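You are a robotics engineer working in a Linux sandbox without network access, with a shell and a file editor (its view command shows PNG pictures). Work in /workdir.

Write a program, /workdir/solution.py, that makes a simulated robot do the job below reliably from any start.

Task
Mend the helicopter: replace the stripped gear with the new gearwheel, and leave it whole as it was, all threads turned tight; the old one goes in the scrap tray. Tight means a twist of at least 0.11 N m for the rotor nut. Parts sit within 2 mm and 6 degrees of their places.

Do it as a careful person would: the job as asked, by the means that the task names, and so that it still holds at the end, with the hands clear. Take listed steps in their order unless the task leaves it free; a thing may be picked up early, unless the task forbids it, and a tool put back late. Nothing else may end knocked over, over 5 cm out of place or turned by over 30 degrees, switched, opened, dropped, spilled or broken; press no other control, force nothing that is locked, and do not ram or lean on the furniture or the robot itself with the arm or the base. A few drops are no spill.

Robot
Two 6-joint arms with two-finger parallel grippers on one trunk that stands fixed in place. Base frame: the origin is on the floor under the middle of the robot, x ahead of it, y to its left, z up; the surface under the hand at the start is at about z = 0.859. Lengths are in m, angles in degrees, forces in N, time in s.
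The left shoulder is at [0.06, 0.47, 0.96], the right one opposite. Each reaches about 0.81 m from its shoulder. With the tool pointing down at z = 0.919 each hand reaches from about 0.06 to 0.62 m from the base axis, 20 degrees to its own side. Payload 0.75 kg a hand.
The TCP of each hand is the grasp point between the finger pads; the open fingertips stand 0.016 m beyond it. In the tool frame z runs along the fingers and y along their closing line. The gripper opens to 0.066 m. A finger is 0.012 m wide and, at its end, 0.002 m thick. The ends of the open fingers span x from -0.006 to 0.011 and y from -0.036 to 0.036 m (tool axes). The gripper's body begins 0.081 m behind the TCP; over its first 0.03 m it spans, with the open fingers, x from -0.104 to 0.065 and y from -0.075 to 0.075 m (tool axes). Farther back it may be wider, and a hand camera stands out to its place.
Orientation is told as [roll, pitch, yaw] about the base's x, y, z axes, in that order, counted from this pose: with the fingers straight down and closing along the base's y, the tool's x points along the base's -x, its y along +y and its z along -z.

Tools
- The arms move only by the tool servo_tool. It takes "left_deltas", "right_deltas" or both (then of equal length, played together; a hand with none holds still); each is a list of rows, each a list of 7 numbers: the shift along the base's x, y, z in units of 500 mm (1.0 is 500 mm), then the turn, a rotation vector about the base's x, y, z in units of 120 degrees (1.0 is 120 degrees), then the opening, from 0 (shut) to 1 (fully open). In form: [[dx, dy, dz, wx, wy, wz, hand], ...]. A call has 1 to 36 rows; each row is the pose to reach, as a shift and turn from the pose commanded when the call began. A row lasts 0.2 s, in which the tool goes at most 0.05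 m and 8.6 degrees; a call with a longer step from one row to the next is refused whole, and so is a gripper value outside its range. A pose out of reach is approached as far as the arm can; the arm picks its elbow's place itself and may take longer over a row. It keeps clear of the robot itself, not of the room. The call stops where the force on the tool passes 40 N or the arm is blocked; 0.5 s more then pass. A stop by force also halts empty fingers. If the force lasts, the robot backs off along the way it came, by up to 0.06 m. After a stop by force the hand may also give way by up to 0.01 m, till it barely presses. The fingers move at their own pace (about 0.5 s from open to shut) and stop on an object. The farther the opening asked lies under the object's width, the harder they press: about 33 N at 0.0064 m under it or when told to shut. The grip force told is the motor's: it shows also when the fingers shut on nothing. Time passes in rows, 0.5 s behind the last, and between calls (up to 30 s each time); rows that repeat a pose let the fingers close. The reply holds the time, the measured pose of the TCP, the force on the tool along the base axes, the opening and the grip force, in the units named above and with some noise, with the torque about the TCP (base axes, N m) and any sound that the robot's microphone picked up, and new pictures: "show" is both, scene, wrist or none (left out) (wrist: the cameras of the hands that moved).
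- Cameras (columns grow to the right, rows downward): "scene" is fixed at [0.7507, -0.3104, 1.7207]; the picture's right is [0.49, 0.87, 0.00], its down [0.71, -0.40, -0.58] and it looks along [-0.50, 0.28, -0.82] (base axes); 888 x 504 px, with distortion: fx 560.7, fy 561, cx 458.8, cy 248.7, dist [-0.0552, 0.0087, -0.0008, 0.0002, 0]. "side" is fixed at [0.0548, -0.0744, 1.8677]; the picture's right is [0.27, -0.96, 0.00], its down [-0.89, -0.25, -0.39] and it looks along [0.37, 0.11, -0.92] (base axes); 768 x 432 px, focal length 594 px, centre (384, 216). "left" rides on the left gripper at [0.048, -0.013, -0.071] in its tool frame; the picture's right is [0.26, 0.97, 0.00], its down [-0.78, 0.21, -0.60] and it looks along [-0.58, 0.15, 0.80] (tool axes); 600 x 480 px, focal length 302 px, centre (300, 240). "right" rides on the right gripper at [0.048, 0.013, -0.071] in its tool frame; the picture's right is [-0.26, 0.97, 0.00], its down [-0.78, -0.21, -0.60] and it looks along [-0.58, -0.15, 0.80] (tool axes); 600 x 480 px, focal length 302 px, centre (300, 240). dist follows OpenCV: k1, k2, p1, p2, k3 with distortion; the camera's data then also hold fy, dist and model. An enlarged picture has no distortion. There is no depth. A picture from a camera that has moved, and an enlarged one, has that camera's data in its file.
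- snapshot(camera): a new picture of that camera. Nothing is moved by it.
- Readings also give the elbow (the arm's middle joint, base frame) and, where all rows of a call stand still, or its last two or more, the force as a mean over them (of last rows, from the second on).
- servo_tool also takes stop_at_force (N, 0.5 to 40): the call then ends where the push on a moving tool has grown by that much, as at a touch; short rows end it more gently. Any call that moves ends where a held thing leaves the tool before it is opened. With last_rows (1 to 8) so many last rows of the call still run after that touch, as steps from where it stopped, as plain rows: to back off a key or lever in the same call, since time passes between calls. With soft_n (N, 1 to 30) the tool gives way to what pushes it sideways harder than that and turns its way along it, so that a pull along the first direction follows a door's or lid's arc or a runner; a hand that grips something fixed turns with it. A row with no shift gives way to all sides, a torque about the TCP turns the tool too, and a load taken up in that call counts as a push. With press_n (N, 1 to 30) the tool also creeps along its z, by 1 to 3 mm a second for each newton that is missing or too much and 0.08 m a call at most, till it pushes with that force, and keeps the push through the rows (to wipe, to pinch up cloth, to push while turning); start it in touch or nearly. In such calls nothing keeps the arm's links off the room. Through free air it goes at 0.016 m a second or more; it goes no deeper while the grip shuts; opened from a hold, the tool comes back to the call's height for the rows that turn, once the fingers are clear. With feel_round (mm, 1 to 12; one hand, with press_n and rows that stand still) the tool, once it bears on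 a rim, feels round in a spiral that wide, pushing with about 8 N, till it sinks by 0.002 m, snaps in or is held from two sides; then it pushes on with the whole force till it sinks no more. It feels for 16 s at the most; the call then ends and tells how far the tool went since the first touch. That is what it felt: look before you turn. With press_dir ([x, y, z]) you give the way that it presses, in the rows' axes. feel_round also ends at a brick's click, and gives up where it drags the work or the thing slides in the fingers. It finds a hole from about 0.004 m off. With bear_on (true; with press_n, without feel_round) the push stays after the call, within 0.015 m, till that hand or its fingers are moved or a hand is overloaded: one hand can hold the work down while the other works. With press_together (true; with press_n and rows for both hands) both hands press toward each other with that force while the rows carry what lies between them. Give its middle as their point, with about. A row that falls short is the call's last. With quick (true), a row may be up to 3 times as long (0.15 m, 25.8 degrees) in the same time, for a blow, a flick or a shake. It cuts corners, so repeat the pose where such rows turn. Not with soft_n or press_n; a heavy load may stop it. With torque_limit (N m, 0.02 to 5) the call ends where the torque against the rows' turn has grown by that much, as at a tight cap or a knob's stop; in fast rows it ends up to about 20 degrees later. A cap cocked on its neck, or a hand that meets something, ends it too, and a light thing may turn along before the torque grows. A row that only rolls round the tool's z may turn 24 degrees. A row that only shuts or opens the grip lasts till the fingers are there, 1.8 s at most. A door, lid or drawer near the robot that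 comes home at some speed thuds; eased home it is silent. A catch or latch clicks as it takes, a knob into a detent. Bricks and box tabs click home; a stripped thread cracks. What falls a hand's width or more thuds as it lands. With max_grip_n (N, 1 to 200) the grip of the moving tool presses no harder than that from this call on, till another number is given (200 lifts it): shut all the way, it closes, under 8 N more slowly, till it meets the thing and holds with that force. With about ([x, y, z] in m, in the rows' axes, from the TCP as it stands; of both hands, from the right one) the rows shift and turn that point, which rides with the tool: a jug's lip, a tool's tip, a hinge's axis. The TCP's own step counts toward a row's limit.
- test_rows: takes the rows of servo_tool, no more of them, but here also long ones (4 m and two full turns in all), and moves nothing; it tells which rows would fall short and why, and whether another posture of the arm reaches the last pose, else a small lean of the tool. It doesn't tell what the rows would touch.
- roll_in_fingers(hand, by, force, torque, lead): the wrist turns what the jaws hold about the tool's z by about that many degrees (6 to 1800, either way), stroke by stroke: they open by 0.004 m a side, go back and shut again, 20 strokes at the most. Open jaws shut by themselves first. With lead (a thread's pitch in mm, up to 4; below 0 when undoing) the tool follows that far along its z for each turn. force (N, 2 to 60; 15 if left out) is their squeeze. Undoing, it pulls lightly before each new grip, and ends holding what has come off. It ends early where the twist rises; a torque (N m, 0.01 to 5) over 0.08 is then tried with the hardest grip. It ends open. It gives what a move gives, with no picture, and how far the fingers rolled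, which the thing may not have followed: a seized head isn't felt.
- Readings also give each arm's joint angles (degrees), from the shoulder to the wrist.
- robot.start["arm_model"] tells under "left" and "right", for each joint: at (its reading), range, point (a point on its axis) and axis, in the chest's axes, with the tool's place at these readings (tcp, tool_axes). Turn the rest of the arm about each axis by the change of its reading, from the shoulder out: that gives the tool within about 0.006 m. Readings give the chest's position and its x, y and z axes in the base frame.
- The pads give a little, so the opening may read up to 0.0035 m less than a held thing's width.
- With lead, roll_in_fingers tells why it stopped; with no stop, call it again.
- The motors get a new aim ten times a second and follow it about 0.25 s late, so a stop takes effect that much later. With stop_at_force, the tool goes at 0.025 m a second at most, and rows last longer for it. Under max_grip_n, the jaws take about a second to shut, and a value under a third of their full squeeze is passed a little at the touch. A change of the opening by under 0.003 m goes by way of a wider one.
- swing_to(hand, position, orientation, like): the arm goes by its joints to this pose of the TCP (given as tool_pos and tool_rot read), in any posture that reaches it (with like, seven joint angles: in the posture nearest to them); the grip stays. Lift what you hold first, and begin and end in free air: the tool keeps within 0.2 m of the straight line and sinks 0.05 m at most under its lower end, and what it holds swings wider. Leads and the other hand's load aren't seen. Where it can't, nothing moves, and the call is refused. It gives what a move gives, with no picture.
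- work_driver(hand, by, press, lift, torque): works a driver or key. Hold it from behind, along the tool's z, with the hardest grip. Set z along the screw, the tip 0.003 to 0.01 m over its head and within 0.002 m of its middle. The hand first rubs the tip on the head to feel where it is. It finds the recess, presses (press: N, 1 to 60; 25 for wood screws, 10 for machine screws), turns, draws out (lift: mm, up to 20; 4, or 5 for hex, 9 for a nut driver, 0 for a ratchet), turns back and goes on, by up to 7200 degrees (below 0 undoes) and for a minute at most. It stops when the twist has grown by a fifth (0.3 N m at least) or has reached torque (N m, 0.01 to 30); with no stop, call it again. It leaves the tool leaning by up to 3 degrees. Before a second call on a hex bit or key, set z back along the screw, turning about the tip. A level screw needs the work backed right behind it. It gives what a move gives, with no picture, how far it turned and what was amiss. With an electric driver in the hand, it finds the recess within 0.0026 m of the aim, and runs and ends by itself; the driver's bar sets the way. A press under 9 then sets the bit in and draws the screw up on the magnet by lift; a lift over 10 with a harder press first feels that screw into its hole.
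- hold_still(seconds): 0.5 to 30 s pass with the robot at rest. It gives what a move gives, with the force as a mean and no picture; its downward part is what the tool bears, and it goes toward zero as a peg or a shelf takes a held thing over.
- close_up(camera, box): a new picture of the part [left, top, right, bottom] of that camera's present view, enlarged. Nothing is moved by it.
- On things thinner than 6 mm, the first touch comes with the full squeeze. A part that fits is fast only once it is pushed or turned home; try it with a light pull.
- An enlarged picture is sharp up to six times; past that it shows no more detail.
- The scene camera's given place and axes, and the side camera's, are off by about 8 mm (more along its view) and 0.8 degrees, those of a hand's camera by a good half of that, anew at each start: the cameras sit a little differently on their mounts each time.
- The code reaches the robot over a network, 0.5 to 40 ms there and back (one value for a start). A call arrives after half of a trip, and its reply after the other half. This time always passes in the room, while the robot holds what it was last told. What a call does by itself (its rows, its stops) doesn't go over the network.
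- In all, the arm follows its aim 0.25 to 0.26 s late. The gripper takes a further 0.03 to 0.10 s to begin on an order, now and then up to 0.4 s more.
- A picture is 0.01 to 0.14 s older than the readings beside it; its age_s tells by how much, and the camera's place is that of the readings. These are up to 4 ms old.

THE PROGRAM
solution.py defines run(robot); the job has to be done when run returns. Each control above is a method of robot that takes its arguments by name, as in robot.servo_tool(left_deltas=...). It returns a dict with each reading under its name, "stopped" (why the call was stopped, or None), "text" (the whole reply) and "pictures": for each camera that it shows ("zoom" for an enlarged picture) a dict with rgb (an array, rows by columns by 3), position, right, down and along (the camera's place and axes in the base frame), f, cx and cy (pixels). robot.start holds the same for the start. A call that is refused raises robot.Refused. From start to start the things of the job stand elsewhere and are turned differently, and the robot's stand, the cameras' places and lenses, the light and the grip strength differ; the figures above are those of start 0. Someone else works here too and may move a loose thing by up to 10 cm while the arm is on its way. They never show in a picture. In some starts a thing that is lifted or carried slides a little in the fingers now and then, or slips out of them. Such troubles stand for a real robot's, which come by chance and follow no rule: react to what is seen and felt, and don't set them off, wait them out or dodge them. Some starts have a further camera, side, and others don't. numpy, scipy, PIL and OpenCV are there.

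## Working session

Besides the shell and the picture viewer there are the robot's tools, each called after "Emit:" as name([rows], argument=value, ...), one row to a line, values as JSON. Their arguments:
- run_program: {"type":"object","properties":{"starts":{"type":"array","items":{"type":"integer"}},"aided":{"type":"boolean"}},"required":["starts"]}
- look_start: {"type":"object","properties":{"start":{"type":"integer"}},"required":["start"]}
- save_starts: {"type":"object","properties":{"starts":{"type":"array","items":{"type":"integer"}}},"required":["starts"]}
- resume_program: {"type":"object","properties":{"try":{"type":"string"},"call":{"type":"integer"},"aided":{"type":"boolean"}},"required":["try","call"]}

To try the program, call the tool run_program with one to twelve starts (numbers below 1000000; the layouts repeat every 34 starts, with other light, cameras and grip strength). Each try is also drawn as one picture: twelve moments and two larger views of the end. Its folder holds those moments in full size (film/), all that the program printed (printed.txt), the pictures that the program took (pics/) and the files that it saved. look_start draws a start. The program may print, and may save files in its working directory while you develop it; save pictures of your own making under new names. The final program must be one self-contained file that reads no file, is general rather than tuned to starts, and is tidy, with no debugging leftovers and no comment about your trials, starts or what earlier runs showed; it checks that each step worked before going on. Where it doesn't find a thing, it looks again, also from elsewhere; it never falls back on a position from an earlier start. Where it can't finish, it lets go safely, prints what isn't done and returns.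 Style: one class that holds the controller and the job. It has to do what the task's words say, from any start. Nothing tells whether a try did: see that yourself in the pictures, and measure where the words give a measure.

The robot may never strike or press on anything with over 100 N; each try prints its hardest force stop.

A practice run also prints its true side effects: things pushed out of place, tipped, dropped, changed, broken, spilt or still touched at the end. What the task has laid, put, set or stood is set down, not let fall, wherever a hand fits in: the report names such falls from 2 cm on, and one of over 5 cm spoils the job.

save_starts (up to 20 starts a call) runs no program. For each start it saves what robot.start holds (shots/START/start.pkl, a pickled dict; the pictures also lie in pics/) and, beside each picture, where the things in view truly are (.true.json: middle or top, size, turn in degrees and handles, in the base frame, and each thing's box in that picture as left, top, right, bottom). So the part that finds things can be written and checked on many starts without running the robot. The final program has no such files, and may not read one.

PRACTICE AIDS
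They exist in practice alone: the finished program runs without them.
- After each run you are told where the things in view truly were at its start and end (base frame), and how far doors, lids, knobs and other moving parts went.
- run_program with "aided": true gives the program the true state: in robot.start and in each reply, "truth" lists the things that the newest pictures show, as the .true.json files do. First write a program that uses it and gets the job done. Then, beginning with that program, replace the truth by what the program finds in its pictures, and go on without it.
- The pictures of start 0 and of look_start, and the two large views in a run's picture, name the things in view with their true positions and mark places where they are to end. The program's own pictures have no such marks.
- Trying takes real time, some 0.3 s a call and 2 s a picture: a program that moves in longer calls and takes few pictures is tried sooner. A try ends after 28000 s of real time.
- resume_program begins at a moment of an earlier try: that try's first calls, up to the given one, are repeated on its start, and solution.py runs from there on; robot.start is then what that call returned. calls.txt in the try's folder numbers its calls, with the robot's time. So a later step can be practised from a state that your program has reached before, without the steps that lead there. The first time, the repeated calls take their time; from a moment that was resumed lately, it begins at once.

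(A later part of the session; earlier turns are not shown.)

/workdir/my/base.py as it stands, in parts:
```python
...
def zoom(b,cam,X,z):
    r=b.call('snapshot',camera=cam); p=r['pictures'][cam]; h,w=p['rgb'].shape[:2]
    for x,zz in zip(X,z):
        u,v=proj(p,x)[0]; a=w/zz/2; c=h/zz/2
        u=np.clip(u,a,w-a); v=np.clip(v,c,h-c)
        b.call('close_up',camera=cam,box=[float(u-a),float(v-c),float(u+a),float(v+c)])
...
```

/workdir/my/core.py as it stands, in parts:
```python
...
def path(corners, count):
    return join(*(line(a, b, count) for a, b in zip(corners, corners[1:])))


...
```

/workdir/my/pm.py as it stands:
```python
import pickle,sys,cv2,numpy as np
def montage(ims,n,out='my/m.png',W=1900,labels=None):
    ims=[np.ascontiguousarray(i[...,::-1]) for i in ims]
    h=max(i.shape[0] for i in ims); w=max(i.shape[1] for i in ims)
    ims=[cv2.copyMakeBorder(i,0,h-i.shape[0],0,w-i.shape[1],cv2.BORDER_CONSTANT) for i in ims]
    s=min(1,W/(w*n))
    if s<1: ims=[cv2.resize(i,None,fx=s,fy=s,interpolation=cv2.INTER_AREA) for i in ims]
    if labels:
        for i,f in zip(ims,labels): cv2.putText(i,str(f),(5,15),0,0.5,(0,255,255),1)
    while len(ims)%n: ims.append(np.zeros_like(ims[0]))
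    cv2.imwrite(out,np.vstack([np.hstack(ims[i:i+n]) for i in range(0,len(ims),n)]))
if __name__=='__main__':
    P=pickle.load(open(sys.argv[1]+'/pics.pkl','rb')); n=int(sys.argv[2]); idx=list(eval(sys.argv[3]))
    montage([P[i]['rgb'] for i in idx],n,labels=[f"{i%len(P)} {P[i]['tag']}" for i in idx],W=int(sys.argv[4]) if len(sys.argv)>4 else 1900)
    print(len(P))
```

View /workdir/runs/040_start251/film.png

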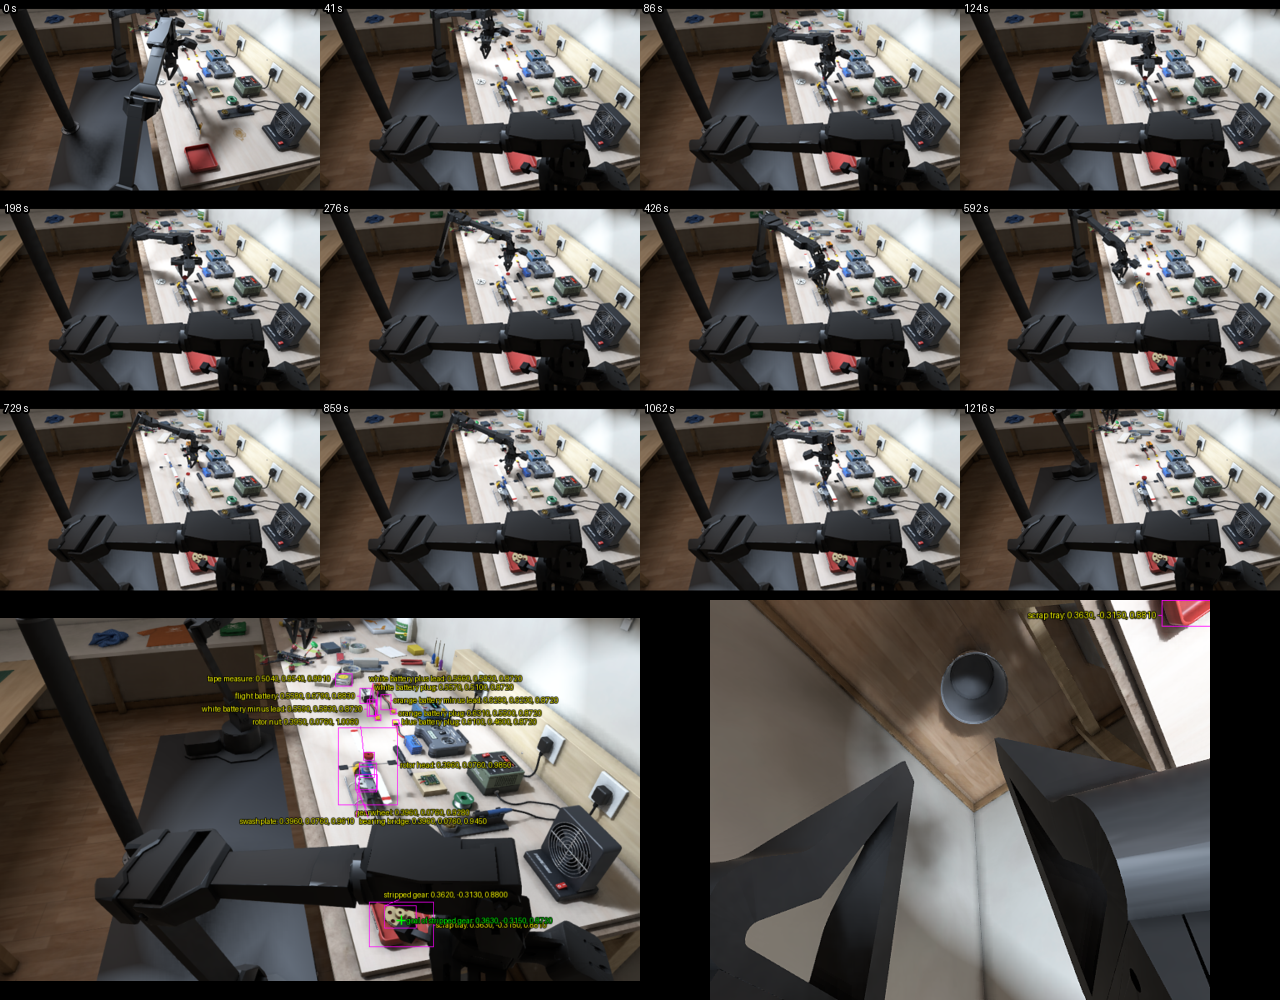

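View /workdir/runs/040_start261/film.png

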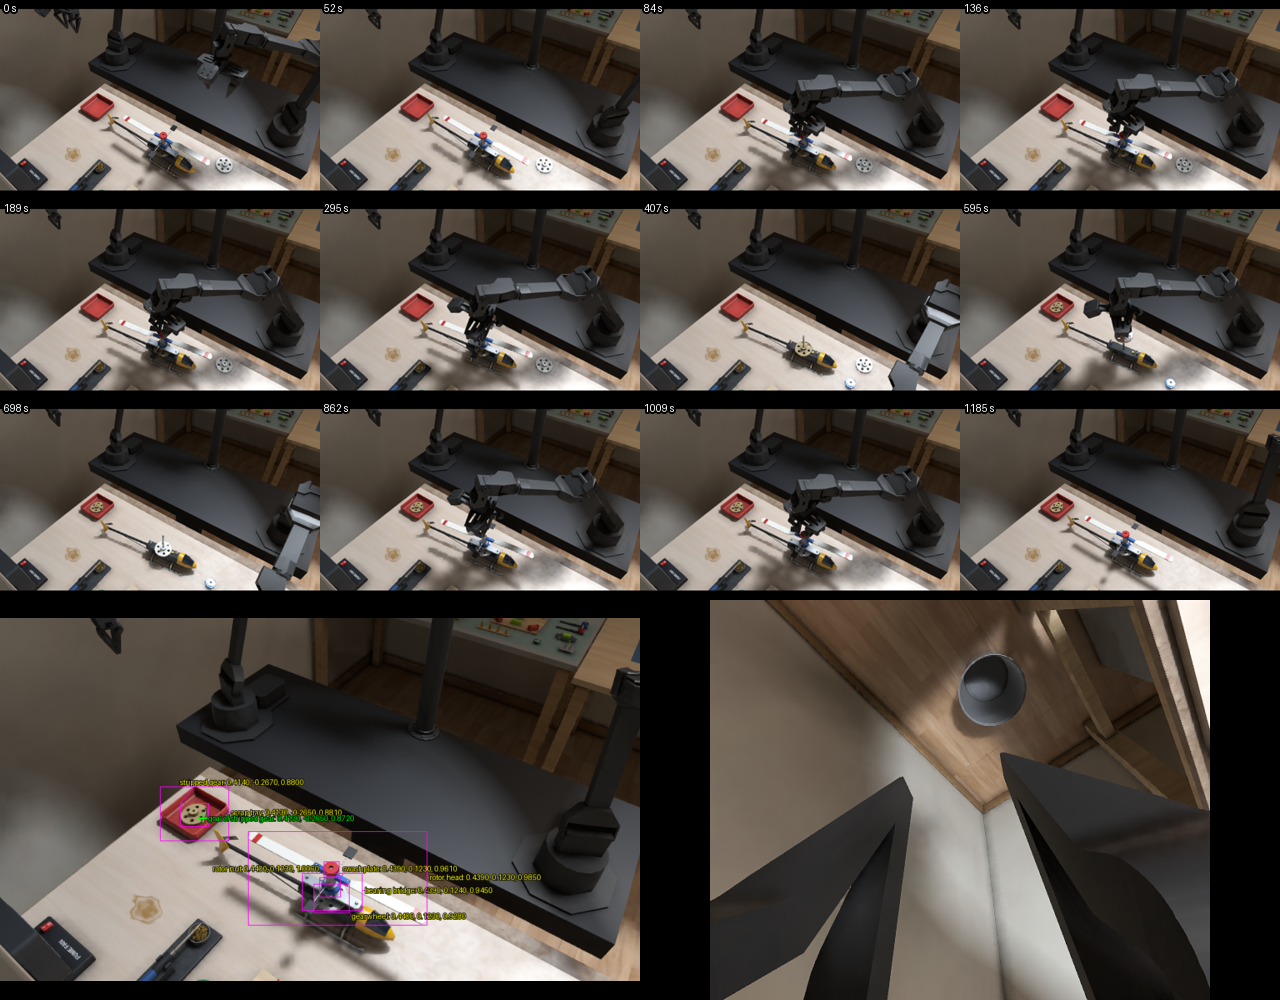

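```bash
cd /workdir; ls runs/040_start253 runs/040_start253/film; ls runs/040_start253/pics | tail -8; cat my/pv.py; head -5 runs/040_start253/calls.txt | cut -c1-200
```

```text
runs/040_start253:
calls.txt
film
film.png
pics
printed.txt
solution.py

runs/040_start253/film:
00_0s.png
01_39s.png
02_87s.png
03_124s.png
04_176s.png
05_246s.png
06_385s.png
07_542s.png
08_679s.png
09_795s.png
10_980s.png
11_1096s.png
708_left.json
708_left.png
711_left.json
711_left.png
712_left.json
712_left.png
713_zoom.json
713_zoom.png
import sys,glob,os,cv2
sys.path.insert(0,'/workdir/my')
from pm import montage
d,n,a,b=sys.argv[1],int(sys.argv[2]),int(sys.argv[3]),int(sys.argv[4]); kinds=sys.argv[5].split(',') if len(sys.argv)>5 else None
fs=[f for f in sorted(glob.glob(d+'/pics/*.png')) if a<=int(os.path.basename(f)[:3])<=b and (not kinds or os.path.basename(f)[4:-4] in kinds)]
montage([cv2.imread(f)[...,::-1] for f in fs],n,out='/workdir/my/m.png',labels=[os.path.basename(f) for f in fs]); print(len(fs))
1 1.3 s swing_to
2 3.2 s swing_to
3 3.2 s snapshot
4 12.9 s servo_tool
5 12.9 s snapshot
```

```bash
cd /workdir/my; python3 - <<'E'
import glob,cv2,os
from pm import montage
ims=[];lab=[]
for d in sorted(glob.glob('../runs/040_start*')):
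    fs=sorted(glob.glob(d+'/pics/*zoom.png'),key=lambda f:int(os.path.basename(f).split('_')[0]))
    ims.append(cv2.resize(cv2.imread(fs[-1])[...,::-1],(450,360),interpolation=cv2.INTER_AREA)); lab.append(d[-3:])
montage(ims,4,out='m.png',labels=lab)
E
```

```text
(no output)
```

View /workdir/my/m.png

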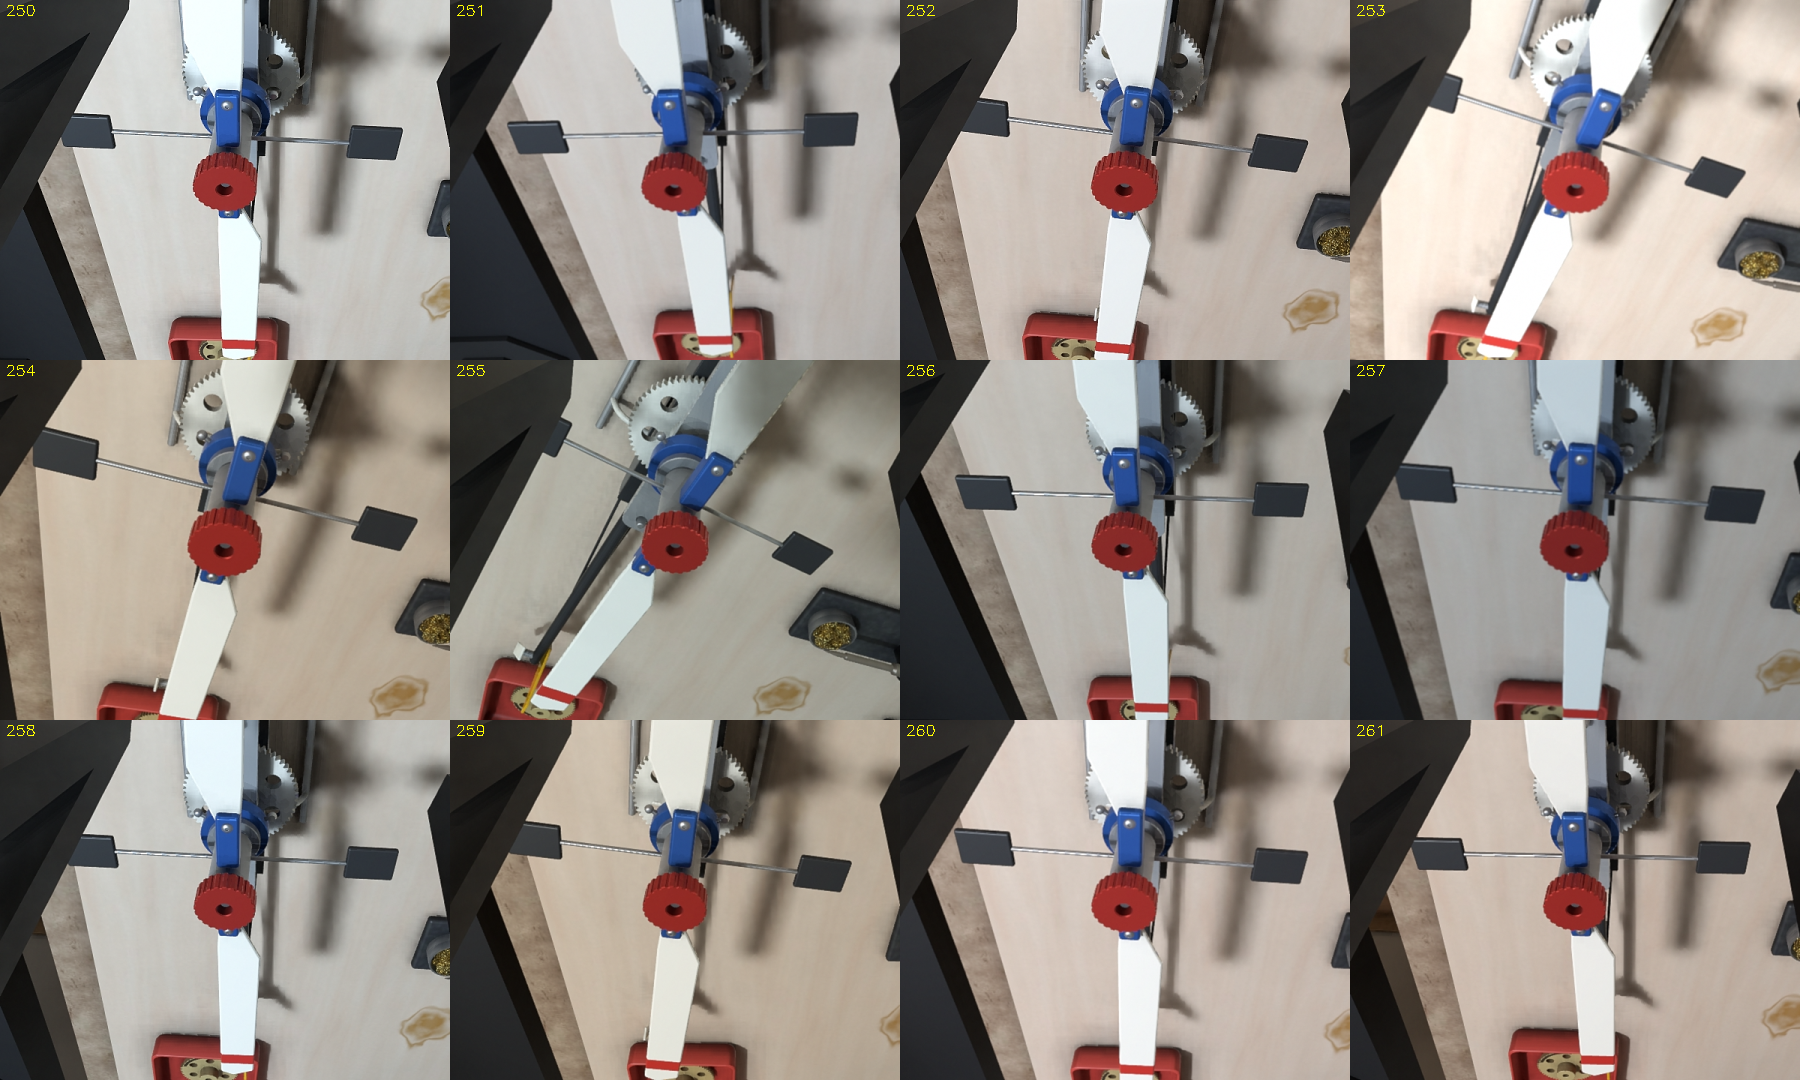

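Emit:
run_program(starts=[262,263,264,265,266,267,268,269,270,271,272])

```text
start 262: the program ran to its end; ended at 945 s after 505 calls; force stops 0; side effects: heli gear old on the floor; heli gear old was dropped, not set down; picture: runs/041_start262/film.png
truly, at the start (base frame, m): gearwheel middle [0.337, 0.309, 0.876], turned 45.0 degrees; bearing bridge middle [0.448, 0.12, 0.945], turned -90.0 degrees; swashplate middle [0.448, 0.12, 0.961], turned -90.0 degrees; rotor head middle [0.448, 0.12, 0.985], turned -90.0 degrees; rotor nut middle [0.448, 0.12, 1.006], turned -90.0 degrees; stripped gear middle [0.448, 0.12, 0.928], turned -90.0 degrees; scrap tray top [0.413, -0.265, 0.872], turned -90.0 degrees; model helicopter middle [0.448, 0.042, 0.938], turned -90.0 degrees; scrap tray middle [0.413, -0.265, 0.881], turned -90.0 degrees; nut driver middle [0.605, 0.27, 0.877], turned 180.0 degrees
truly, at the end (base frame, m): gearwheel middle [0.337, 0.309, 0.876], turned 45.0 degrees; bearing bridge middle [0.505, 0.67, 0.875], turned 92.0 degrees; swashplate middle [0.512, 0.543, 0.877], turned 2.0 degrees; rotor head middle [0.447, 0.473, 0.883], turned -88.0 degrees; rotor nut middle [0.527, 0.365, 0.874], turned 27.0 degrees; stripped gear middle [0.073, -0.275, 0.008], turned -163.0 degrees; scrap tray top [0.413, -0.265, 0.872], turned -90.0 degrees; white battery plug middle [0.607, 0.56, 0.872], turned 179.0 degrees; white battery minus lead middle [0.609, 0.633, 0.872]; scrap tray middle [0.413, -0.265, 0.881], turned -90.0 degrees; white battery plus lead middle [0.616, 0.633, 0.872]; flight battery middle [0.608, 0.729, 0.883], turned -91.0 degrees
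truly, parts that move: pitch stick turns from 0 (shut) to 27 (open) degrees: -0 at the start, -0 to -0 on the way, -0 at the end; roll gimbal turns from 0 (shut) to 25 (open) degrees: 0 at the start, 0 to 0 on the way, 0 at the end; tape measure hook slides from 0 (shut) to 50 (open) mm: -0 at the start, -0 to -0 on the way, -0 at the end; rear left motor turns from 0 (shut) to 360 (open) degrees: -0 at the start, -0 to -0 on the way, -0 at the end; temperature dial turns from 0 (shut) to 240 (open) degrees: 0 at the start, 0 to 0 on the way, 0 at the end; throttle stick turns from -27 (shut) to 27 (open) degrees: -27 at the start, -27 to -27 on the way, -27 at the end; transmitter power switch turns from -12 (shut) to 12 (open) degrees: -12 at the start, -12 to -12 on the way, -12 at the end; stop button slides from 0 (shut) to 2 (open) mm: -0 at the start, -0 to -0 on the way, -0 at the end
Trying again: the old gear was not where it had been.
Trying again: the scrap tray was not where it had been.
Trying again: the scrap tray was not where it had been.
Trying again: the old gear slipped out of the fingers.
Stopped: the old gear is nowhere to be seen. Not done: put the old gear in the scrap tray; mount the new gear; mount the bridge; see that the helicopter stands in its place; mount the swashplate; mount the rotor head; start the nut; tighten the nut; see that all parts sit right.

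start 263: the program ran to its end; ended at 1309 s after 761 calls; force stops 0; side effects: none; picture: runs/041_start263/film.png
truly, at the start (base frame, m): gearwheel middle [0.359, 0.45, 0.876], turned 114.0 degrees; bearing bridge middle [0.448, 0.17, 0.945], turned -90.0 degrees; swashplate middle [0.448, 0.17, 0.961], turned -90.0 degrees; rotor head middle [0.448, 0.17, 0.985], turned -90.0 degrees; rotor nut middle [0.448, 0.17, 1.006], turned -90.0 degrees; stripped gear middle [0.448, 0.17, 0.928], turned -90.0 degrees; scrap tray top [0.413, -0.215, 0.872], turned -90.0 degrees; model helicopter middle [0.448, 0.092, 0.938], turned -90.0 degrees; scrap tray middle [0.413, -0.215, 0.881], turned -90.0 degrees; nut driver middle [0.605, 0.32, 0.877], turned 180.0 degrees
truly, at the end (base frame, m): gearwheel middle [0.431, 0.176, 0.928], turned 88.0 degrees; bearing bridge middle [0.432, 0.176, 0.945], turned -89.0 degrees; swashplate middle [0.431, 0.176, 0.961], turned -89.0 degrees; rotor head middle [0.431, 0.176, 0.985], turned -89.0 degrees; rotor nut middle [0.432, 0.176, 1.006], turned 120.0 degrees; stripped gear middle [0.419, -0.218, 0.88], turned -90.0 degrees; scrap tray top [0.413, -0.215, 0.872], turned -90.0 degrees; white battery plug middle [0.607, 0.61, 0.872], turned 179.0 degrees; white battery minus lead middle [0.609, 0.683, 0.872]; white battery plus lead middle [0.616, 0.683, 0.872]
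truly, parts that move: pitch stick turns from 0 (shut) to 27 (open) degrees: -0 at the start, -0 to -0 on the way, -0 at the end; roll gimbal turns from 0 (shut) to 25 (open) degrees: 0 at the start, 0 to 0 on the way, 0 at the end; soldering station switch turns from -12 (shut) to 12 (open) degrees: -12 at the start, -12 to -12 on the way, -12 at the end; tape measure hook slides from 0 (shut) to 50 (open) mm: -0 at the start, -0 to -0 on the way, -0 at the end; temperature dial turns from 0 (shut) to 240 (open) degrees: 0 at the start, 0 to 0 on the way, 0 at the end; transmitter power switch turns from -12 (shut) to 12 (open) degrees: -12 at the start, -12 to -12 on the way, -12 at the end; yaw gimbal turns from 0 (shut) to 25 (open) degrees: 0 at the start, 0 to 0 on the way, 0 at the end; throttle stick turns from -27 (shut) to 27 (open) degrees: -27 at the start, -27 to -27 on the way, -27 at the end
Trying again: the nut slipped out of the fingers.
Trying again: the new gear was not where it had been.
The nut is tight at about 0.19 N m.
The helicopter is mended.

start 264: the program ran to its end; ended at 1231 s after 703 calls; force stops 0; side effects: none; picture: runs/041_start264/film.png
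truly, at the start (base frame, m): gearwheel middle [0.437, 0.431, 0.876], turned -93.0 degrees; bearing bridge middle [0.498, 0.22, 0.945], turned -90.0 degrees; swashplate middle [0.498, 0.22, 0.961], turned -90.0 degrees; rotor head middle [0.498, 0.22, 0.985], turned -90.0 degrees; rotor nut middle [0.498, 0.22, 1.006], turned -90.0 degrees; stripped gear middle [0.498, 0.22, 0.928], turned -90.0 degrees; scrap tray top [0.463, -0.165, 0.872], turned -90.0 degrees; model helicopter middle [0.498, 0.142, 0.938], turned -90.0 degrees; scrap tray middle [0.463, -0.165, 0.881], turned -90.0 degrees
truly, at the end (base frame, m): gearwheel middle [0.491, 0.22, 0.928], turned -91.0 degrees; bearing bridge middle [0.491, 0.22, 0.945], turned -91.0 degrees; swashplate middle [0.491, 0.22, 0.961], turned -91.0 degrees; rotor head middle [0.491, 0.22, 0.985], turned -92.0 degrees; rotor nut middle [0.491, 0.22, 1.006], turned 150.0 degrees; stripped gear middle [0.463, -0.164, 0.88], turned -149.0 degrees; scrap tray top [0.463, -0.165, 0.872], turned -90.0 degrees
truly, parts that move: pitch stick turns from 0 (shut) to 27 (open) degrees: -0 at the start, -0 to -0 on the way, -0 at the end; tape measure hook slides from 0 (shut) to 50 (open) mm: -0 at the start, -0 to -0 on the way, -0 at the end; temperature dial turns from 0 (shut) to 240 (open) degrees: 0 at the start, 0 to 0 on the way, 0 at the end; roll gimbal turns from 0 (shut) to 25 (open) degrees: 0 at the start, 0 to 0 on the way, 0 at the end; throttle stick turns from -27 (shut) to 27 (open) degrees: -27 at the start, -27 to -27 on the way, -27 at the end; transmitter power switch turns from -12 (shut) to 12 (open) degrees: -12 at the start, -12 to -12 on the way, -12 at the end; yaw gimbal turns from 0 (shut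) to 25 (open) degrees: 0 at the start, 0 to 0 on the way, 0 at the end; fume fan switch turns from -12 (shut) to 12 (open) degrees: -12 at the start, -12 to -12 on the way, -12 at the end
The nut is tight at about 0.17 N m.
The helicopter is mended.

start 265: the program ran to its end; ended at 1132 s after 672 calls; force stops 0; side effects: none; picture: runs/041_start265/film.png
truly, at the start (base frame, m): gearwheel middle [0.353, 0.462, 0.876], turned -133.0 degrees; bearing bridge middle [0.448, 0.27, 0.945], turned -90.0 degrees; swashplate middle [0.448, 0.27, 0.961], turned -90.0 degrees; rotor head middle [0.448, 0.27, 0.985], turned -90.0 degrees; rotor nut middle [0.448, 0.27, 1.006], turned -90.0 degrees; stripped gear middle [0.448, 0.27, 0.928], turned -90.0 degrees; scrap tray top [0.413, -0.115, 0.872], turned -90.0 degrees; model helicopter middle [0.448, 0.192, 0.938], turned -90.0 degrees; nut driver middle [0.605, 0.42, 0.877], turned 180.0 degrees; speed controller board middle [0.64, 0.29, 0.882], turned -90.0 degrees
truly, at the end (base frame, m): gearwheel middle [0.443, 0.273, 0.928], turned -151.0 degrees; bearing bridge middle [0.442, 0.273, 0.945], turned -91.0 degrees; swashplate middle [0.443, 0.273, 0.961], turned -92.0 degrees; rotor head middle [0.442, 0.273, 0.985], turned -92.0 degrees; rotor nut middle [0.442, 0.273, 1.006], turned 109.0 degrees; stripped gear middle [0.413, -0.111, 0.88], turned -150.0 degrees; scrap tray top [0.413, -0.115, 0.872], turned -90.0 degrees; model helicopter middle [0.441, 0.195, 0.938], turned -91.0 degrees; nut driver middle [0.605, 0.42, 0.877], turned 180.0 degrees
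truly, parts that move: pitch stick turns from 0 (shut) to 27 (open) degrees: -0 at the start, -0 to -0 on the way, -0 at the end; tape measure hook slides from 0 (shut) to 50 (open) mm: -0 at the start, -0 to -0 on the way, -0 at the end; temperature dial turns from 0 (shut) to 240 (open) degrees: 0 at the start, 0 to 0 on the way, 0 at the end; roll gimbal turns from 0 (shut) to 25 (open) degrees: 0 at the start, 0 to 0 on the way, 0 at the end; transmitter power switch turns from -12 (shut) to 12 (open) degrees: -12 at the start, -12 to -12 on the way, -12 at the end; fume fan switch turns from -12 (shut) to 12 (open) degrees: -12 at the start, -12 to -12 on the way, -12 at the end; fan rotor turns from 0 (shut) to 360 (open) degrees: 0 at the start, 0 to 0 on the way, 0 at the end; throttle stick turns from -27 (shut) to 27 (open) degrees: -27 at the start, -27 to -27 on the way, -27 at the end
Trying again: the old gear slipped out of the fingers.
The nut is tight at about 0.20 N m.
The helicopter is mended.

start 266: the program ran to its end; ended at 1175 s after 687 calls; force stops 0; side effects: none; picture: runs/041_start266/film.png
truly, at the start (base frame, m): gearwheel middle [0.483, 0.458, 0.876], turned 4.0 degrees; bearing bridge middle [0.448, 0.27, 0.945], turned -90.0 degrees; swashplate middle [0.448, 0.27, 0.961], turned -90.0 degrees; rotor head middle [0.448, 0.27, 0.985], turned -90.0 degrees; rotor nut middle [0.448, 0.27, 1.006], turned -90.0 degrees; stripped gear middle [0.448, 0.27, 0.928], turned -90.0 degrees; scrap tray top [0.413, -0.115, 0.872], turned -90.0 degrees; model helicopter middle [0.448, 0.192, 0.938], turned -90.0 degrees; nut driver middle [0.605, 0.42, 0.877], turned 180.0 degrees; speed controller board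 middle [0.64, 0.29, 0.882], turned -90.0 degrees
truly, at the end (base frame, m): gearwheel middle [0.436, 0.268, 0.928], turned -35.0 degrees; bearing bridge middle [0.436, 0.268, 0.945], turned -95.0 degrees; swashplate middle [0.436, 0.268, 0.961], turned -95.0 degrees; rotor head middle [0.436, 0.268, 0.985], turned -96.0 degrees; rotor nut middle [0.436, 0.268, 1.006], turned 104.0 degrees; stripped gear middle [0.412, -0.114, 0.88], turned -91.0 degrees; scrap tray top [0.413, -0.115, 0.872], turned -90.0 degrees; model helicopter middle [0.429, 0.19, 0.938], turned -95.0 degrees; white battery plug middle [0.607, 0.71, 0.872], turned 179.0 degrees; nut driver middle [0.605, 0.42, 0.877], turned 180.0 degrees
truly, parts that move: pitch stick turns from 0 (shut) to 27 (open) degrees: -0 at the start, -0 to -0 on the way, -0 at the end; tape measure hook slides from 0 (shut) to 50 (open) mm: -0 at the start, -0 to -0 on the way, -0 at the end; throttle stick turns from -27 (shut) to 27 (open) degrees: -27 at the start, -27 to -27 on the way, -27 at the end; transmitter power switch turns from -12 (shut) to 12 (open) degrees: -12 at the start, -12 to -12 on the way, -12 at the end; temperature dial turns from 0 (shut) to 240 (open) degrees: 0 at the start, 0 to 0 on the way, 0 at the end; yaw gimbal turns from 0 (shut) to 25 (open) degrees: 0 at the start, 0 to 0 on the way, 0 at the end; roll gimbal turns from 0 (shut) to 25 (open) degrees: 0 at the start, 0 to 0 on the way, 0 at the end; fume fan switch turns from -12 (shut) to 12 (open) degrees: -12 at the start, -12 to -12 on the way, -12 at the end
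Trying again: the old gear slipped out of the fingers.
The nut is tight at about 0.23 N m.
The helicopter is mended.

start 267: the program ran to its end; ended at 1578 s after 894 calls; force stops 0; side effects: none; picture: runs/041_start267/film.png
truly, at the start (base frame, m): gearwheel middle [0.285, 0.254, 0.876], turned 61.0 degrees; bearing bridge middle [0.398, 0.17, 0.945], turned -90.0 degrees; swashplate middle [0.398, 0.17, 0.961], turned -90.0 degrees; rotor head middle [0.398, 0.17, 0.985], turned -90.0 degrees; rotor nut middle [0.398, 0.17, 1.006], turned -90.0 degrees; stripped gear middle [0.398, 0.17, 0.928], turned -90.0 degrees; scrap tray top [0.363, -0.215, 0.872], turned -90.0 degrees; model helicopter middle [0.398, 0.092, 0.938], turned -90.0 degrees; scrap tray middle [0.363, -0.215, 0.881], turned -90.0 degrees; nut driver middle [0.555, 0.32, 0.877], turned 180.0 degrees; speed controller board middle [0.59, 0.19, 0.882], turned -90.0 degrees; flight battery middle [0.615, 0.391, 0.883], turned 91.0 degrees
truly, at the end (base frame, m): gearwheel middle [0.394, 0.181, 0.928], turned -32.0 degrees; bearing bridge middle [0.394, 0.181, 0.945], turned -92.0 degrees; swashplate middle [0.394, 0.181, 0.961], turned -93.0 degrees; rotor head middle [0.394, 0.181, 0.985], turned -93.0 degrees; rotor nut middle [0.394, 0.181, 1.006], turned 48.0 degrees; stripped gear middle [0.363, -0.214, 0.88], turned -87.0 degrees; scrap tray top [0.363, -0.215, 0.872], turned -90.0 degrees; white battery plug middle [0.557, 0.61, 0.872], turned 179.0 degrees; white battery minus lead middle [0.559, 0.683, 0.872]; white battery plus lead middle [0.566, 0.683, 0.872]; blue battery plug middle [0.61, 0.56, 0.872], turned 1.0 degrees; blue battery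 plus lead middle [0.603, 0.487, 0.872]; flight battery middle [0.558, 0.779, 0.883], turned -91.0 degrees; blue battery minus lead middle [0.611, 0.487, 0.872]; nut driver middle [0.555, 0.32, 0.877], turned 180.0 degrees; orange battery plug middle [0.631, 0.65, 0.872], turned -178.0 degrees
truly, parts that move: pitch stick turns from 0 (shut) to 27 (open) degrees: -0 at the start, -0 to -0 on the way, -0 at the end; tape measure hook slides from 0 (shut) to 50 (open) mm: -0 at the start, -0 to -0 on the way, -0 at the end; temperature dial turns from 0 (shut) to 240 (open) degrees: 0 at the start, 0 to 0 on the way, 0 at the end; soldering station switch turns from -12 (shut) to 12 (open) degrees: -12 at the start, -12 to -12 on the way, -12 at the end; throttle stick turns from -27 (shut) to 27 (open) degrees: -27 at the start, -27 to -27 on the way, -27 at the end; roll gimbal turns from 0 (shut) to 25 (open) degrees: 0 at the start, 0 to 0 on the way, 0 at the end; transmitter power switch turns from -12 (shut) to 12 (open) degrees: -12 at the start, -12 to -12 on the way, -12 at the end; yaw gimbal turns from 0 (shut) to 25 (open) degrees: 0 at the start, 0 to 0 on the way, 0 at the end
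Trying again: the left arm stopped: stopped in row 3 (left hand): the torque grew by the amount asked; the commanded pose is now the measured one.
Trying again: the helicopter was not where it had been.
Trying again: the left arm stopped: stopped in row 3 (left hand): the torque grew by the amount asked; the commanded pose is now the measured one.
Trying again: the old gear was not where it had been.
Trying again: the new gear slipped out of the fingers.
Trying again: the left hand does not get to its place.
Trying again: the nut could not be gripped where it lay.
The nut is tight at about 0.22 N m.
The helicopter is mended.

start 268: the program ran to its end; ended at 1292 s after 774 calls; force stops 0; side effects: none; picture: runs/041_start268/film.png
truly, at the start (base frame, m): gearwheel middle [0.353, 0.303, 0.876], turned -79.0 degrees; bearing bridge middle [0.448, 0.12, 0.945], turned -90.0 degrees; swashplate middle [0.448, 0.12, 0.961], turned -90.0 degrees; rotor head middle [0.448, 0.12, 0.985], turned -90.0 degrees; rotor nut middle [0.448, 0.12, 1.006], turned -90.0 degrees; stripped gear middle [0.448, 0.12, 0.928], turned -90.0 degrees; scrap tray top [0.413, -0.265, 0.872], turned -90.0 degrees; model helicopter middle [0.448, 0.042, 0.938], turned -90.0 degrees; scrap tray middle [0.413, -0.265, 0.881], turned -90.0 degrees; nut driver middle [0.605, 0.27, 0.877], turned 180.0 degrees; brass wool ball middle [0.62, -0.04, 0.888], turned -90.0 degrees; speed controller board middle [0.64, 0.14, 0.882], turned -90.0 degrees
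truly, at the end (base frame, m): gearwheel middle [0.434, 0.138, 0.928], turned -89.0 degrees; bearing bridge middle [0.434, 0.138, 0.945], turned -90.0 degrees; swashplate middle [0.434, 0.138, 0.961], turned -91.0 degrees; rotor head middle [0.434, 0.138, 0.985], turned -90.0 degrees; rotor nut middle [0.434, 0.138, 1.006], turned 115.0 degrees; stripped gear middle [0.423, -0.262, 0.88], turned -150.0 degrees; scrap tray top [0.413, -0.265, 0.872], turned -90.0 degrees; white battery plug middle [0.607, 0.56, 0.872], turned 179.0 degrees; white battery minus lead middle [0.609, 0.633, 0.872]; white battery plus lead middle [0.616, 0.633, 0.872]; scrap tray middle [0.413, -0.265, 0.881], turned -90.0 degrees; flight battery middle [0.608, 0.729, 0.883], turned -91.0 degrees
truly, parts that move: pitch stick turns from 0 (shut) to 27 (open) degrees: -0 at the start, -0 to -0 on the way, -0 at the end; roll gimbal turns from 0 (shut) to 25 (open) degrees: 0 at the start, 0 to 0 on the way, 0 at the end; tape measure hook slides from 0 (shut) to 50 (open) mm: -0 at the start, -0 to -0 on the way, -0 at the end; rear left motor turns from 0 (shut) to 360 (open) degrees: -0 at the start, -0 to -0 on the way, -0 at the end; temperature dial turns from 0 (shut) to 240 (open) degrees: 0 at the start, 0 to 0 on the way, 0 at the end; throttle stick turns from -27 (shut) to 27 (open) degrees: -27 at the start, -27 to -27 on the way, -27 at the end; transmitter power switch turns from -12 (shut) to 12 (open) degrees: -12 at the start, -12 to -12 on the way, -12 at the end; soldering station switch turns from -12 (shut) to 12 (open) degrees: -12 at the start, -12 to -12 on the way, -12 at the end
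The nut is tight at about 0.20 N m.
The helicopter is mended.

start 269: the program ran to its end; ended at 1253 s after 737 calls; force stops 0; side effects: none; picture: runs/041_start269/film.png
truly, at the start (base frame, m): gearwheel middle [0.597, 0.212, 0.876], turned 62.0 degrees; bearing bridge middle [0.498, 0.22, 0.945], turned -90.0 degrees; swashplate middle [0.498, 0.22, 0.961], turned -90.0 degrees; rotor head middle [0.498, 0.22, 0.985], turned -90.0 degrees; rotor nut middle [0.498, 0.22, 1.006], turned -90.0 degrees; stripped gear middle [0.498, 0.22, 0.928], turned -90.0 degrees; scrap tray top [0.463, -0.165, 0.872], turned -90.0 degrees; model helicopter middle [0.498, 0.142, 0.938], turned -90.0 degrees; scrap tray middle [0.463, -0.165, 0.881], turned -90.0 degrees
truly, at the end (base frame, m): gearwheel middle [0.485, 0.227, 0.928], turned 147.0 degrees; bearing bridge middle [0.485, 0.227, 0.945], turned -98.0 degrees; swashplate middle [0.485, 0.227, 0.961], turned -99.0 degrees; rotor head middle [0.485, 0.228, 0.985], turned -98.0 degrees; rotor nut middle [0.485, 0.227, 1.006], turned 96.0 degrees; stripped gear middle [0.463, -0.163, 0.88], turned -91.0 degrees; scrap tray top [0.463, -0.165, 0.872], turned -90.0 degrees
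truly, parts that move: pitch stick turns from 0 (shut) to 27 (open) degrees: -0 at the start, -0 to -0 on the way, -0 at the end; tape measure hook slides from 0 (shut) to 50 (open) mm: -0 at the start, -0 to -0 on the way, -0 at the end; roll gimbal turns from 0 (shut) to 25 (open) degrees: 0 at the start, 0 to 0 on the way, 0 at the end; transmitter power switch turns from -12 (shut) to 12 (open) degrees: -12 at the start, -12 to -12 on the way, -12 at the end; temperature dial turns from 0 (shut) to 240 (open) degrees: 0 at the start, 0 to 0 on the way, 0 at the end; throttle stick turns from -27 (shut) to 27 (open) degrees: -27 at the start, -27 to -27 on the way, -27 at the end; fume fan switch turns from -12 (shut) to 12 (open) degrees: -12 at the start, -12 to -12 on the way, -12 at the end; fan rotor turns from 0 (shut) to 360 (open) degrees: 0 at the start, 0 to 0 on the way, 0 at the end
Trying again: the swashplate slipped out of the fingers.
The nut is tight at about 0.20 N m.
The helicopter is mended.

start 270: the program ran to its end; ended at 1107 s after 655 calls; force stops 0; side effects: none; picture: runs/041_start270/film.png
truly, at the start (base frame, m): gearwheel middle [0.404, 0.316, 0.876], turned 99.0 degrees; bearing bridge middle [0.448, 0.12, 0.945], turned -90.0 degrees; swashplate middle [0.448, 0.12, 0.961], turned -90.0 degrees; rotor head middle [0.448, 0.12, 0.985], turned -90.0 degrees; rotor nut middle [0.448, 0.12, 1.006], turned -90.0 degrees; stripped gear middle [0.448, 0.12, 0.928], turned -90.0 degrees; scrap tray top [0.413, -0.265, 0.872], turned -90.0 degrees; model helicopter middle [0.448, 0.042, 0.938], turned -90.0 degrees; scrap tray middle [0.413, -0.265, 0.881], turned -90.0 degrees; nut driver middle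 [0.605, 0.27, 0.877], turned 180.0 degrees; speed controller board middle [0.64, 0.14, 0.882], turned -90.0 degrees
truly, at the end (base frame, m): gearwheel middle [0.443, 0.119, 0.928], turned 88.0 degrees; bearing bridge middle [0.443, 0.119, 0.945], turned -92.0 degrees; swashplate middle [0.443, 0.119, 0.961], turned -92.0 degrees; rotor head middle [0.443, 0.119, 0.985], turned -93.0 degrees; rotor nut middle [0.443, 0.119, 1.006], turned 158.0 degrees; stripped gear middle [0.413, -0.264, 0.88], turned -150.0 degrees; scrap tray top [0.413, -0.265, 0.872], turned -90.0 degrees; white battery plug middle [0.607, 0.56, 0.872], turned 179.0 degrees; white battery minus lead middle [0.609, 0.633, 0.872]; white battery plus lead middle [0.616, 0.633, 0.872]; scrap tray middle [0.413, -0.265, 0.881], turned -90.0 degrees; flight battery middle [0.608, 0.729, 0.883], turned -91.0 degrees
truly, parts that move: pitch stick turns from 0 (shut) to 27 (open) degrees: -0 at the start, -0 to -0 on the way, -0 at the end; roll gimbal turns from 0 (shut) to 25 (open) degrees: 0 at the start, 0 to 0 on the way, 0 at the end; tape measure hook slides from 0 (shut) to 50 (open) mm: -0 at the start, -0 to -0 on the way, -0 at the end; rear left motor turns from 0 (shut) to 360 (open) degrees: -0 at the start, -0 to -0 on the way, -0 at the end; throttle stick turns from -27 (shut) to 27 (open) degrees: -27 at the start, -27 to -27 on the way, -27 at the end; temperature dial turns from 0 (shut) to 240 (open) degrees: 0 at the start, 0 to 0 on the way, 0 at the end; transmitter power switch turns from -12 (shut) to 12 (open) degrees: -12 at the start, -12 to -12 on the way, -12 at the end; yaw gimbal turns from 0 (shut) to 25 (open) degrees: 0 at the start, 0 to 0 on the way, 0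 at the end
The nut is tight at about 0.21 N m.
The helicopter is mended.

start 271: the program ran to its end; ended at 1175 s after 692 calls; force stops 0; side effects: none; picture: runs/041_start271/film.png
truly, at the start (base frame, m): gearwheel middle [0.424, 0.419, 0.876], turned -55.0 degrees; bearing bridge middle [0.398, 0.17, 0.945], turned -90.0 degrees; swashplate middle [0.398, 0.17, 0.961], turned -90.0 degrees; rotor head middle [0.398, 0.17, 0.985], turned -90.0 degrees; rotor nut middle [0.398, 0.17, 1.006], turned -90.0 degrees; stripped gear middle [0.398, 0.17, 0.928], turned -90.0 degrees; scrap tray top [0.363, -0.215, 0.872], turned -90.0 degrees; model helicopter middle [0.398, 0.092, 0.938], turned -90.0 degrees; scrap tray middle [0.363, -0.215, 0.881], turned -90.0 degrees; nut driver middle [0.555, 0.32, 0.877], turned 180.0 degrees; speed controller board middle [0.59, 0.19, 0.882], turned -90.0 degrees; brass wool ball middle [0.57, 0.01, 0.888], turned -90.0 degrees
truly, at the end (base frame, m): gearwheel middle [0.388, 0.172, 0.928], turned -88.0 degrees; bearing bridge middle [0.389, 0.172, 0.945], turned -94.0 degrees; swashplate middle [0.389, 0.172, 0.961], turned -94.0 degrees; rotor head middle [0.389, 0.173, 0.985], turned -94.0 degrees; rotor nut middle [0.389, 0.173, 1.006], turned 89.0 degrees; stripped gear middle [0.37, -0.223, 0.88], turned -147.0 degrees; scrap tray top [0.363, -0.215, 0.872], turned -90.0 degrees; white battery plug middle [0.557, 0.61, 0.872], turned 179.0 degrees; white battery minus lead middle [0.559, 0.683, 0.872]; white battery plus lead middle [0.566, 0.683, 0.872]; blue battery plug middle [0.61, 0.56, 0.872], turned 1.0 degrees; blue battery plus lead middle [0.603, 0.487, 0.872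]; flight battery middle [0.558, 0.779, 0.883], turned -91.0 degrees; blue battery minus lead middle [0.611, 0.487, 0.872]; nut driver middle [0.555, 0.32, 0.877], turned 180.0 degrees; orange battery plug middle [0.631, 0.65, 0.872], turned -178.0 degrees
truly, parts that move: pitch stick turns from 0 (shut) to 27 (open) degrees: -0 at the start, -0 to -0 on the way, -0 at the end; tape measure hook slides from 0 (shut) to 50 (open) mm: -0 at the start, -0 to -0 on the way, -0 at the end; throttle stick turns from -27 (shut) to 27 (open) degrees: -27 at the start, -27 to -27 on the way, -27 at the end; temperature dial turns from 0 (shut) to 240 (open) degrees: 0 at the start, 0 to 0 on the way, 0 at the end; transmitter power switch turns from -12 (shut) to 12 (open) degrees: -12 at the start, -12 to -12 on the way, -12 at the end; yaw gimbal turns from 0 (shut) to 25 (open) degrees: 0 at the start, 0 to 0 on the way, 0 at the end; roll gimbal turns from 0 (shut) to 25 (open) degrees: 0 at the start, 0 to 0 on the way, 0 at the end; fume fan switch turns from -12 (shut) to 12 (open) degrees: -12 at the start, -12 to -12 on the way, -12 at the end
The nut is tight at about 0.20 N m.
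The helicopter is mended.

start 272: the program ran to its end; ended at 1175 s after 693 calls; force stops 0; side effects: none; picture: runs/041_start272/film.png
truly, at the start (base frame, m): gearwheel middle [0.348, 0.279, 0.876], turned -93.0 degrees; bearing bridge middle [0.448, 0.12, 0.945], turned -90.0 degrees; swashplate middle [0.448, 0.12, 0.961], turned -90.0 degrees; rotor head middle [0.448, 0.12, 0.985], turned -90.0 degrees; rotor nut middle [0.448, 0.12, 1.006], turned -90.0 degrees; stripped gear middle [0.448, 0.12, 0.928], turned -90.0 degrees; scrap tray top [0.413, -0.265, 0.872], turned -90.0 degrees; model helicopter middle [0.448, 0.042, 0.938], turned -90.0 degrees; scrap tray middle [0.413, -0.265, 0.881], turned -90.0 degrees; brass wool ball middle [0.62, -0.04, 0.888], turned -90.0 degrees; nut driver middle [0.605, 0.27, 0.877], turned 180.0 degrees; speed controller board middle [0.64, 0.14, 0.882], turned -90.0 degrees
truly, at the end (base frame, m): gearwheel middle [0.441, 0.125, 0.928], turned -90.0 degrees; bearing bridge middle [0.441, 0.125, 0.945], turned -90.0 degrees; swashplate middle [0.441, 0.125, 0.961], turned -90.0 degrees; rotor head middle [0.441, 0.125, 0.985], turned -90.0 degrees; rotor nut middle [0.442, 0.125, 1.006], turned 124.0 degrees; stripped gear middle [0.414, -0.264, 0.88], turned -150.0 degrees; scrap tray top [0.413, -0.265, 0.872], turned -90.0 degrees; white battery plug middle [0.607, 0.559, 0.872], turned 179.0 degrees; white battery minus lead middle [0.609, 0.633, 0.872]; white battery plus lead middle [0.616, 0.633, 0.872]; scrap tray middle [0.413, -0.265, 0.881], turned -90.0 degrees; flight battery middle [0.608, 0.729, 0.883], turned -91.0 degrees
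truly, parts that move: pitch stick turns from 0 (shut) to 27 (open) degrees: -0 at the start, -0 to -0 on the way, -0 at the end; roll gimbal turns from 0 (shut) to 25 (open) degrees: 0 at the start, 0 to 0 on the way, 0 at the end; tape measure hook slides from 0 (shut) to 50 (open) mm: -0 at the start, -0 to -0 on the way, -0 at the end; rear left motor turns from 0 (shut) to 360 (open) degrees: -0 at the start, -0 to -0 on the way, -0 at the end; temperature dial turns from 0 (shut) to 240 (open) degrees: 0 at the start, 0 to 0 on the way, 0 at the end; throttle stick turns from -27 (shut) to 27 (open) degrees: -27 at the start, -27 to -27 on the way, -27 at the end; transmitter power switch turns from -12 (shut) to 12 (open) degrees: -12 at the start, -12 to -12 on the way, -12 at the end; yaw gimbal turns from 0 (shut) to 25 (open) degrees: 0 at the start, 0 to 0 on the way, 0 at the end
The nut is tight at about 0.22 N m.
The helicopter is mended.
```

```bash
cd /workdir; awk '{print}' runs/041_start262/calls.txt | sed -n '270,370p' | tr '\n' ';' | sed 's/servo_tool/sv/g; s/snapshot/SN/g; s/ s / /g' | cut -c1-2500; echo; ls runs/041_start262/pics/*.png | xargs -n1 basename | tr '\n' ' ' | sed 's/\.png//g'
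```

```text
270 472.5 sv;271 476.6 sv;272 476.6 SN;273 482.2 sv;274 482.2 SN;275 486.2 sv;276 487.7 sv;277 487.7 SN;278 492.1 sv;279 492.1 SN;280 496.1 sv;281 496.1 SN;282 499.5 sv;283 499.5 SN;284 501.2 sv;285 504.5 sv;286 504.5 SN;287 510.9 sv;288 510.9 SN;289 514.2 sv;290 515.3 sv;291 517.8 sv;292 519.8 sv;293 521.9 sv;294 523.2 sv;295 523.2 SN;296 523.5 close_up;297 528.0 sv;298 528.0 SN;299 530.9 sv;300 530.9 SN;301 534.8 sv;302 534.8 SN;303 538.9 sv;304 538.9 SN;305 542.2 sv;306 542.2 SN;307 544.2 sv;308 544.2 SN;309 548.7 sv;310 548.7 SN;311 552.2 sv;312 552.2 SN;313 555.9 sv;314 555.9 SN;315 560.6 sv;316 560.7 SN;317 565.4 sv;318 565.4 SN;319 570.5 sv;320 570.5 SN;321 575.6 sv;322 575.6 SN;323 579.5 sv;324 579.5 SN;325 582.6 sv;326 582.6 SN;327 584.7 sv;328 584.7 SN;329 588.5 sv;330 588.5 SN;331 592.0 sv;332 592.0 SN;333 595.5 sv;334 595.5 SN;335 599.2 sv;336 599.2 SN;337 604.4 sv;338 604.4 SN;339 609.5 sv;340 609.5 SN;341 614.9 sv;342 614.9 SN;343 619.4 sv;344 619.4 SN;345 622.9 sv;346 622.9 SN;347 627.4 sv;348 627.4 SN;349 630.9 sv;350 630.9 SN;351 635.6 sv;352 635.6 SN;353 640.3 sv;354 640.3 SN;355 644.1 sv;356 644.1 SN;357 646.8 sv;358 646.8 SN;359 650.9 sv;360 650.9 SN;361 655.7 sv;362 655.7 SN;363 659.6 sv;364 659.6 SN;365 663.7 sv;366 663.8 SN;367 667.0 sv;368 667.0 SN;369 669.1 sv;370 669.1 SN;

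000_left 000_right 000_scene 000_side 003_scene 006_left 008_left 011_left 015_left 017_left 020_left 022_left 025_left 027_left 030_left 032_left 035_left 038_left 040_left 044_left 047_left 063_left 080_left 096_left 112_left 130_left 146_left 160_left 172_left 173_zoom 176_left 177_zoom 182_left 188_left 191_left 194_left 201_left 202_zoom 206_left 211_left 215_left 217_left 230_left 231_zoom 235_left 240_left 244_left 246_left 256_left 257_zoom 261_left 267_left 271_left 273_left 283_left 284_zoom 287_left 293_left 298_right 300_right 303_right 305_right 307_right 309_right 311_right 314_right 317_right 320_right 322_right 324_right 326_right 329_right 332_right 339_right 340_zoom 342_right 344_right 346_right 349_right 351_right 353_right 355_right 357_right 359_scene 361_right 363_right 365_right 367_right 369_right 371_right 373_right 376_right 378_right 380_right 382_right 384_right 386_right 388_right 390_right 393_right 395_right 397_right 399_right 401_right 403_right 405_right 407_scene 409_right 411_right 413_right 415_right 417_right 419_right 421_right 423_right 425_right 428_right 430_right 432_right 434_right 436_right 438_right 440_right 442_right 444_right 446_right 449_scene 451_right 453_right 455_right 457_right 459_right 461_right 463_right 465_right 467_right 470_right 472_right 474_right 476_right 478_right 480_right 482_right 484_right 493_right 495_right 497_right 499_right 501_right 504_scene 506_right 508_right 510_right 514_left 516_left 518_left 520_left 522_left 525_left 527_left 529_left 531_left 533_left 535_left 537_left 539_left 541_left 543_left 545_left 548_right 551_right 553_right 555_right 
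```

```bash
cd /workdir/my; python3 - <<'E'
import glob,cv2,os
from pm import montage
fs=[f for f in sorted(glob.glob('../runs/041_start262/pics/*.png')) if 305<=int(os.path.basename(f)[:3])<=409]
ims=[cv2.resize(cv2.imread(f)[...,::-1],(240,192),interpolation=cv2.INTER_AREA) for f in fs]
montage(ims,8,out='m.png',labels=[os.path.basename(f)[:3] for f in fs]); print(len(fs))
E
```

```text
47
```

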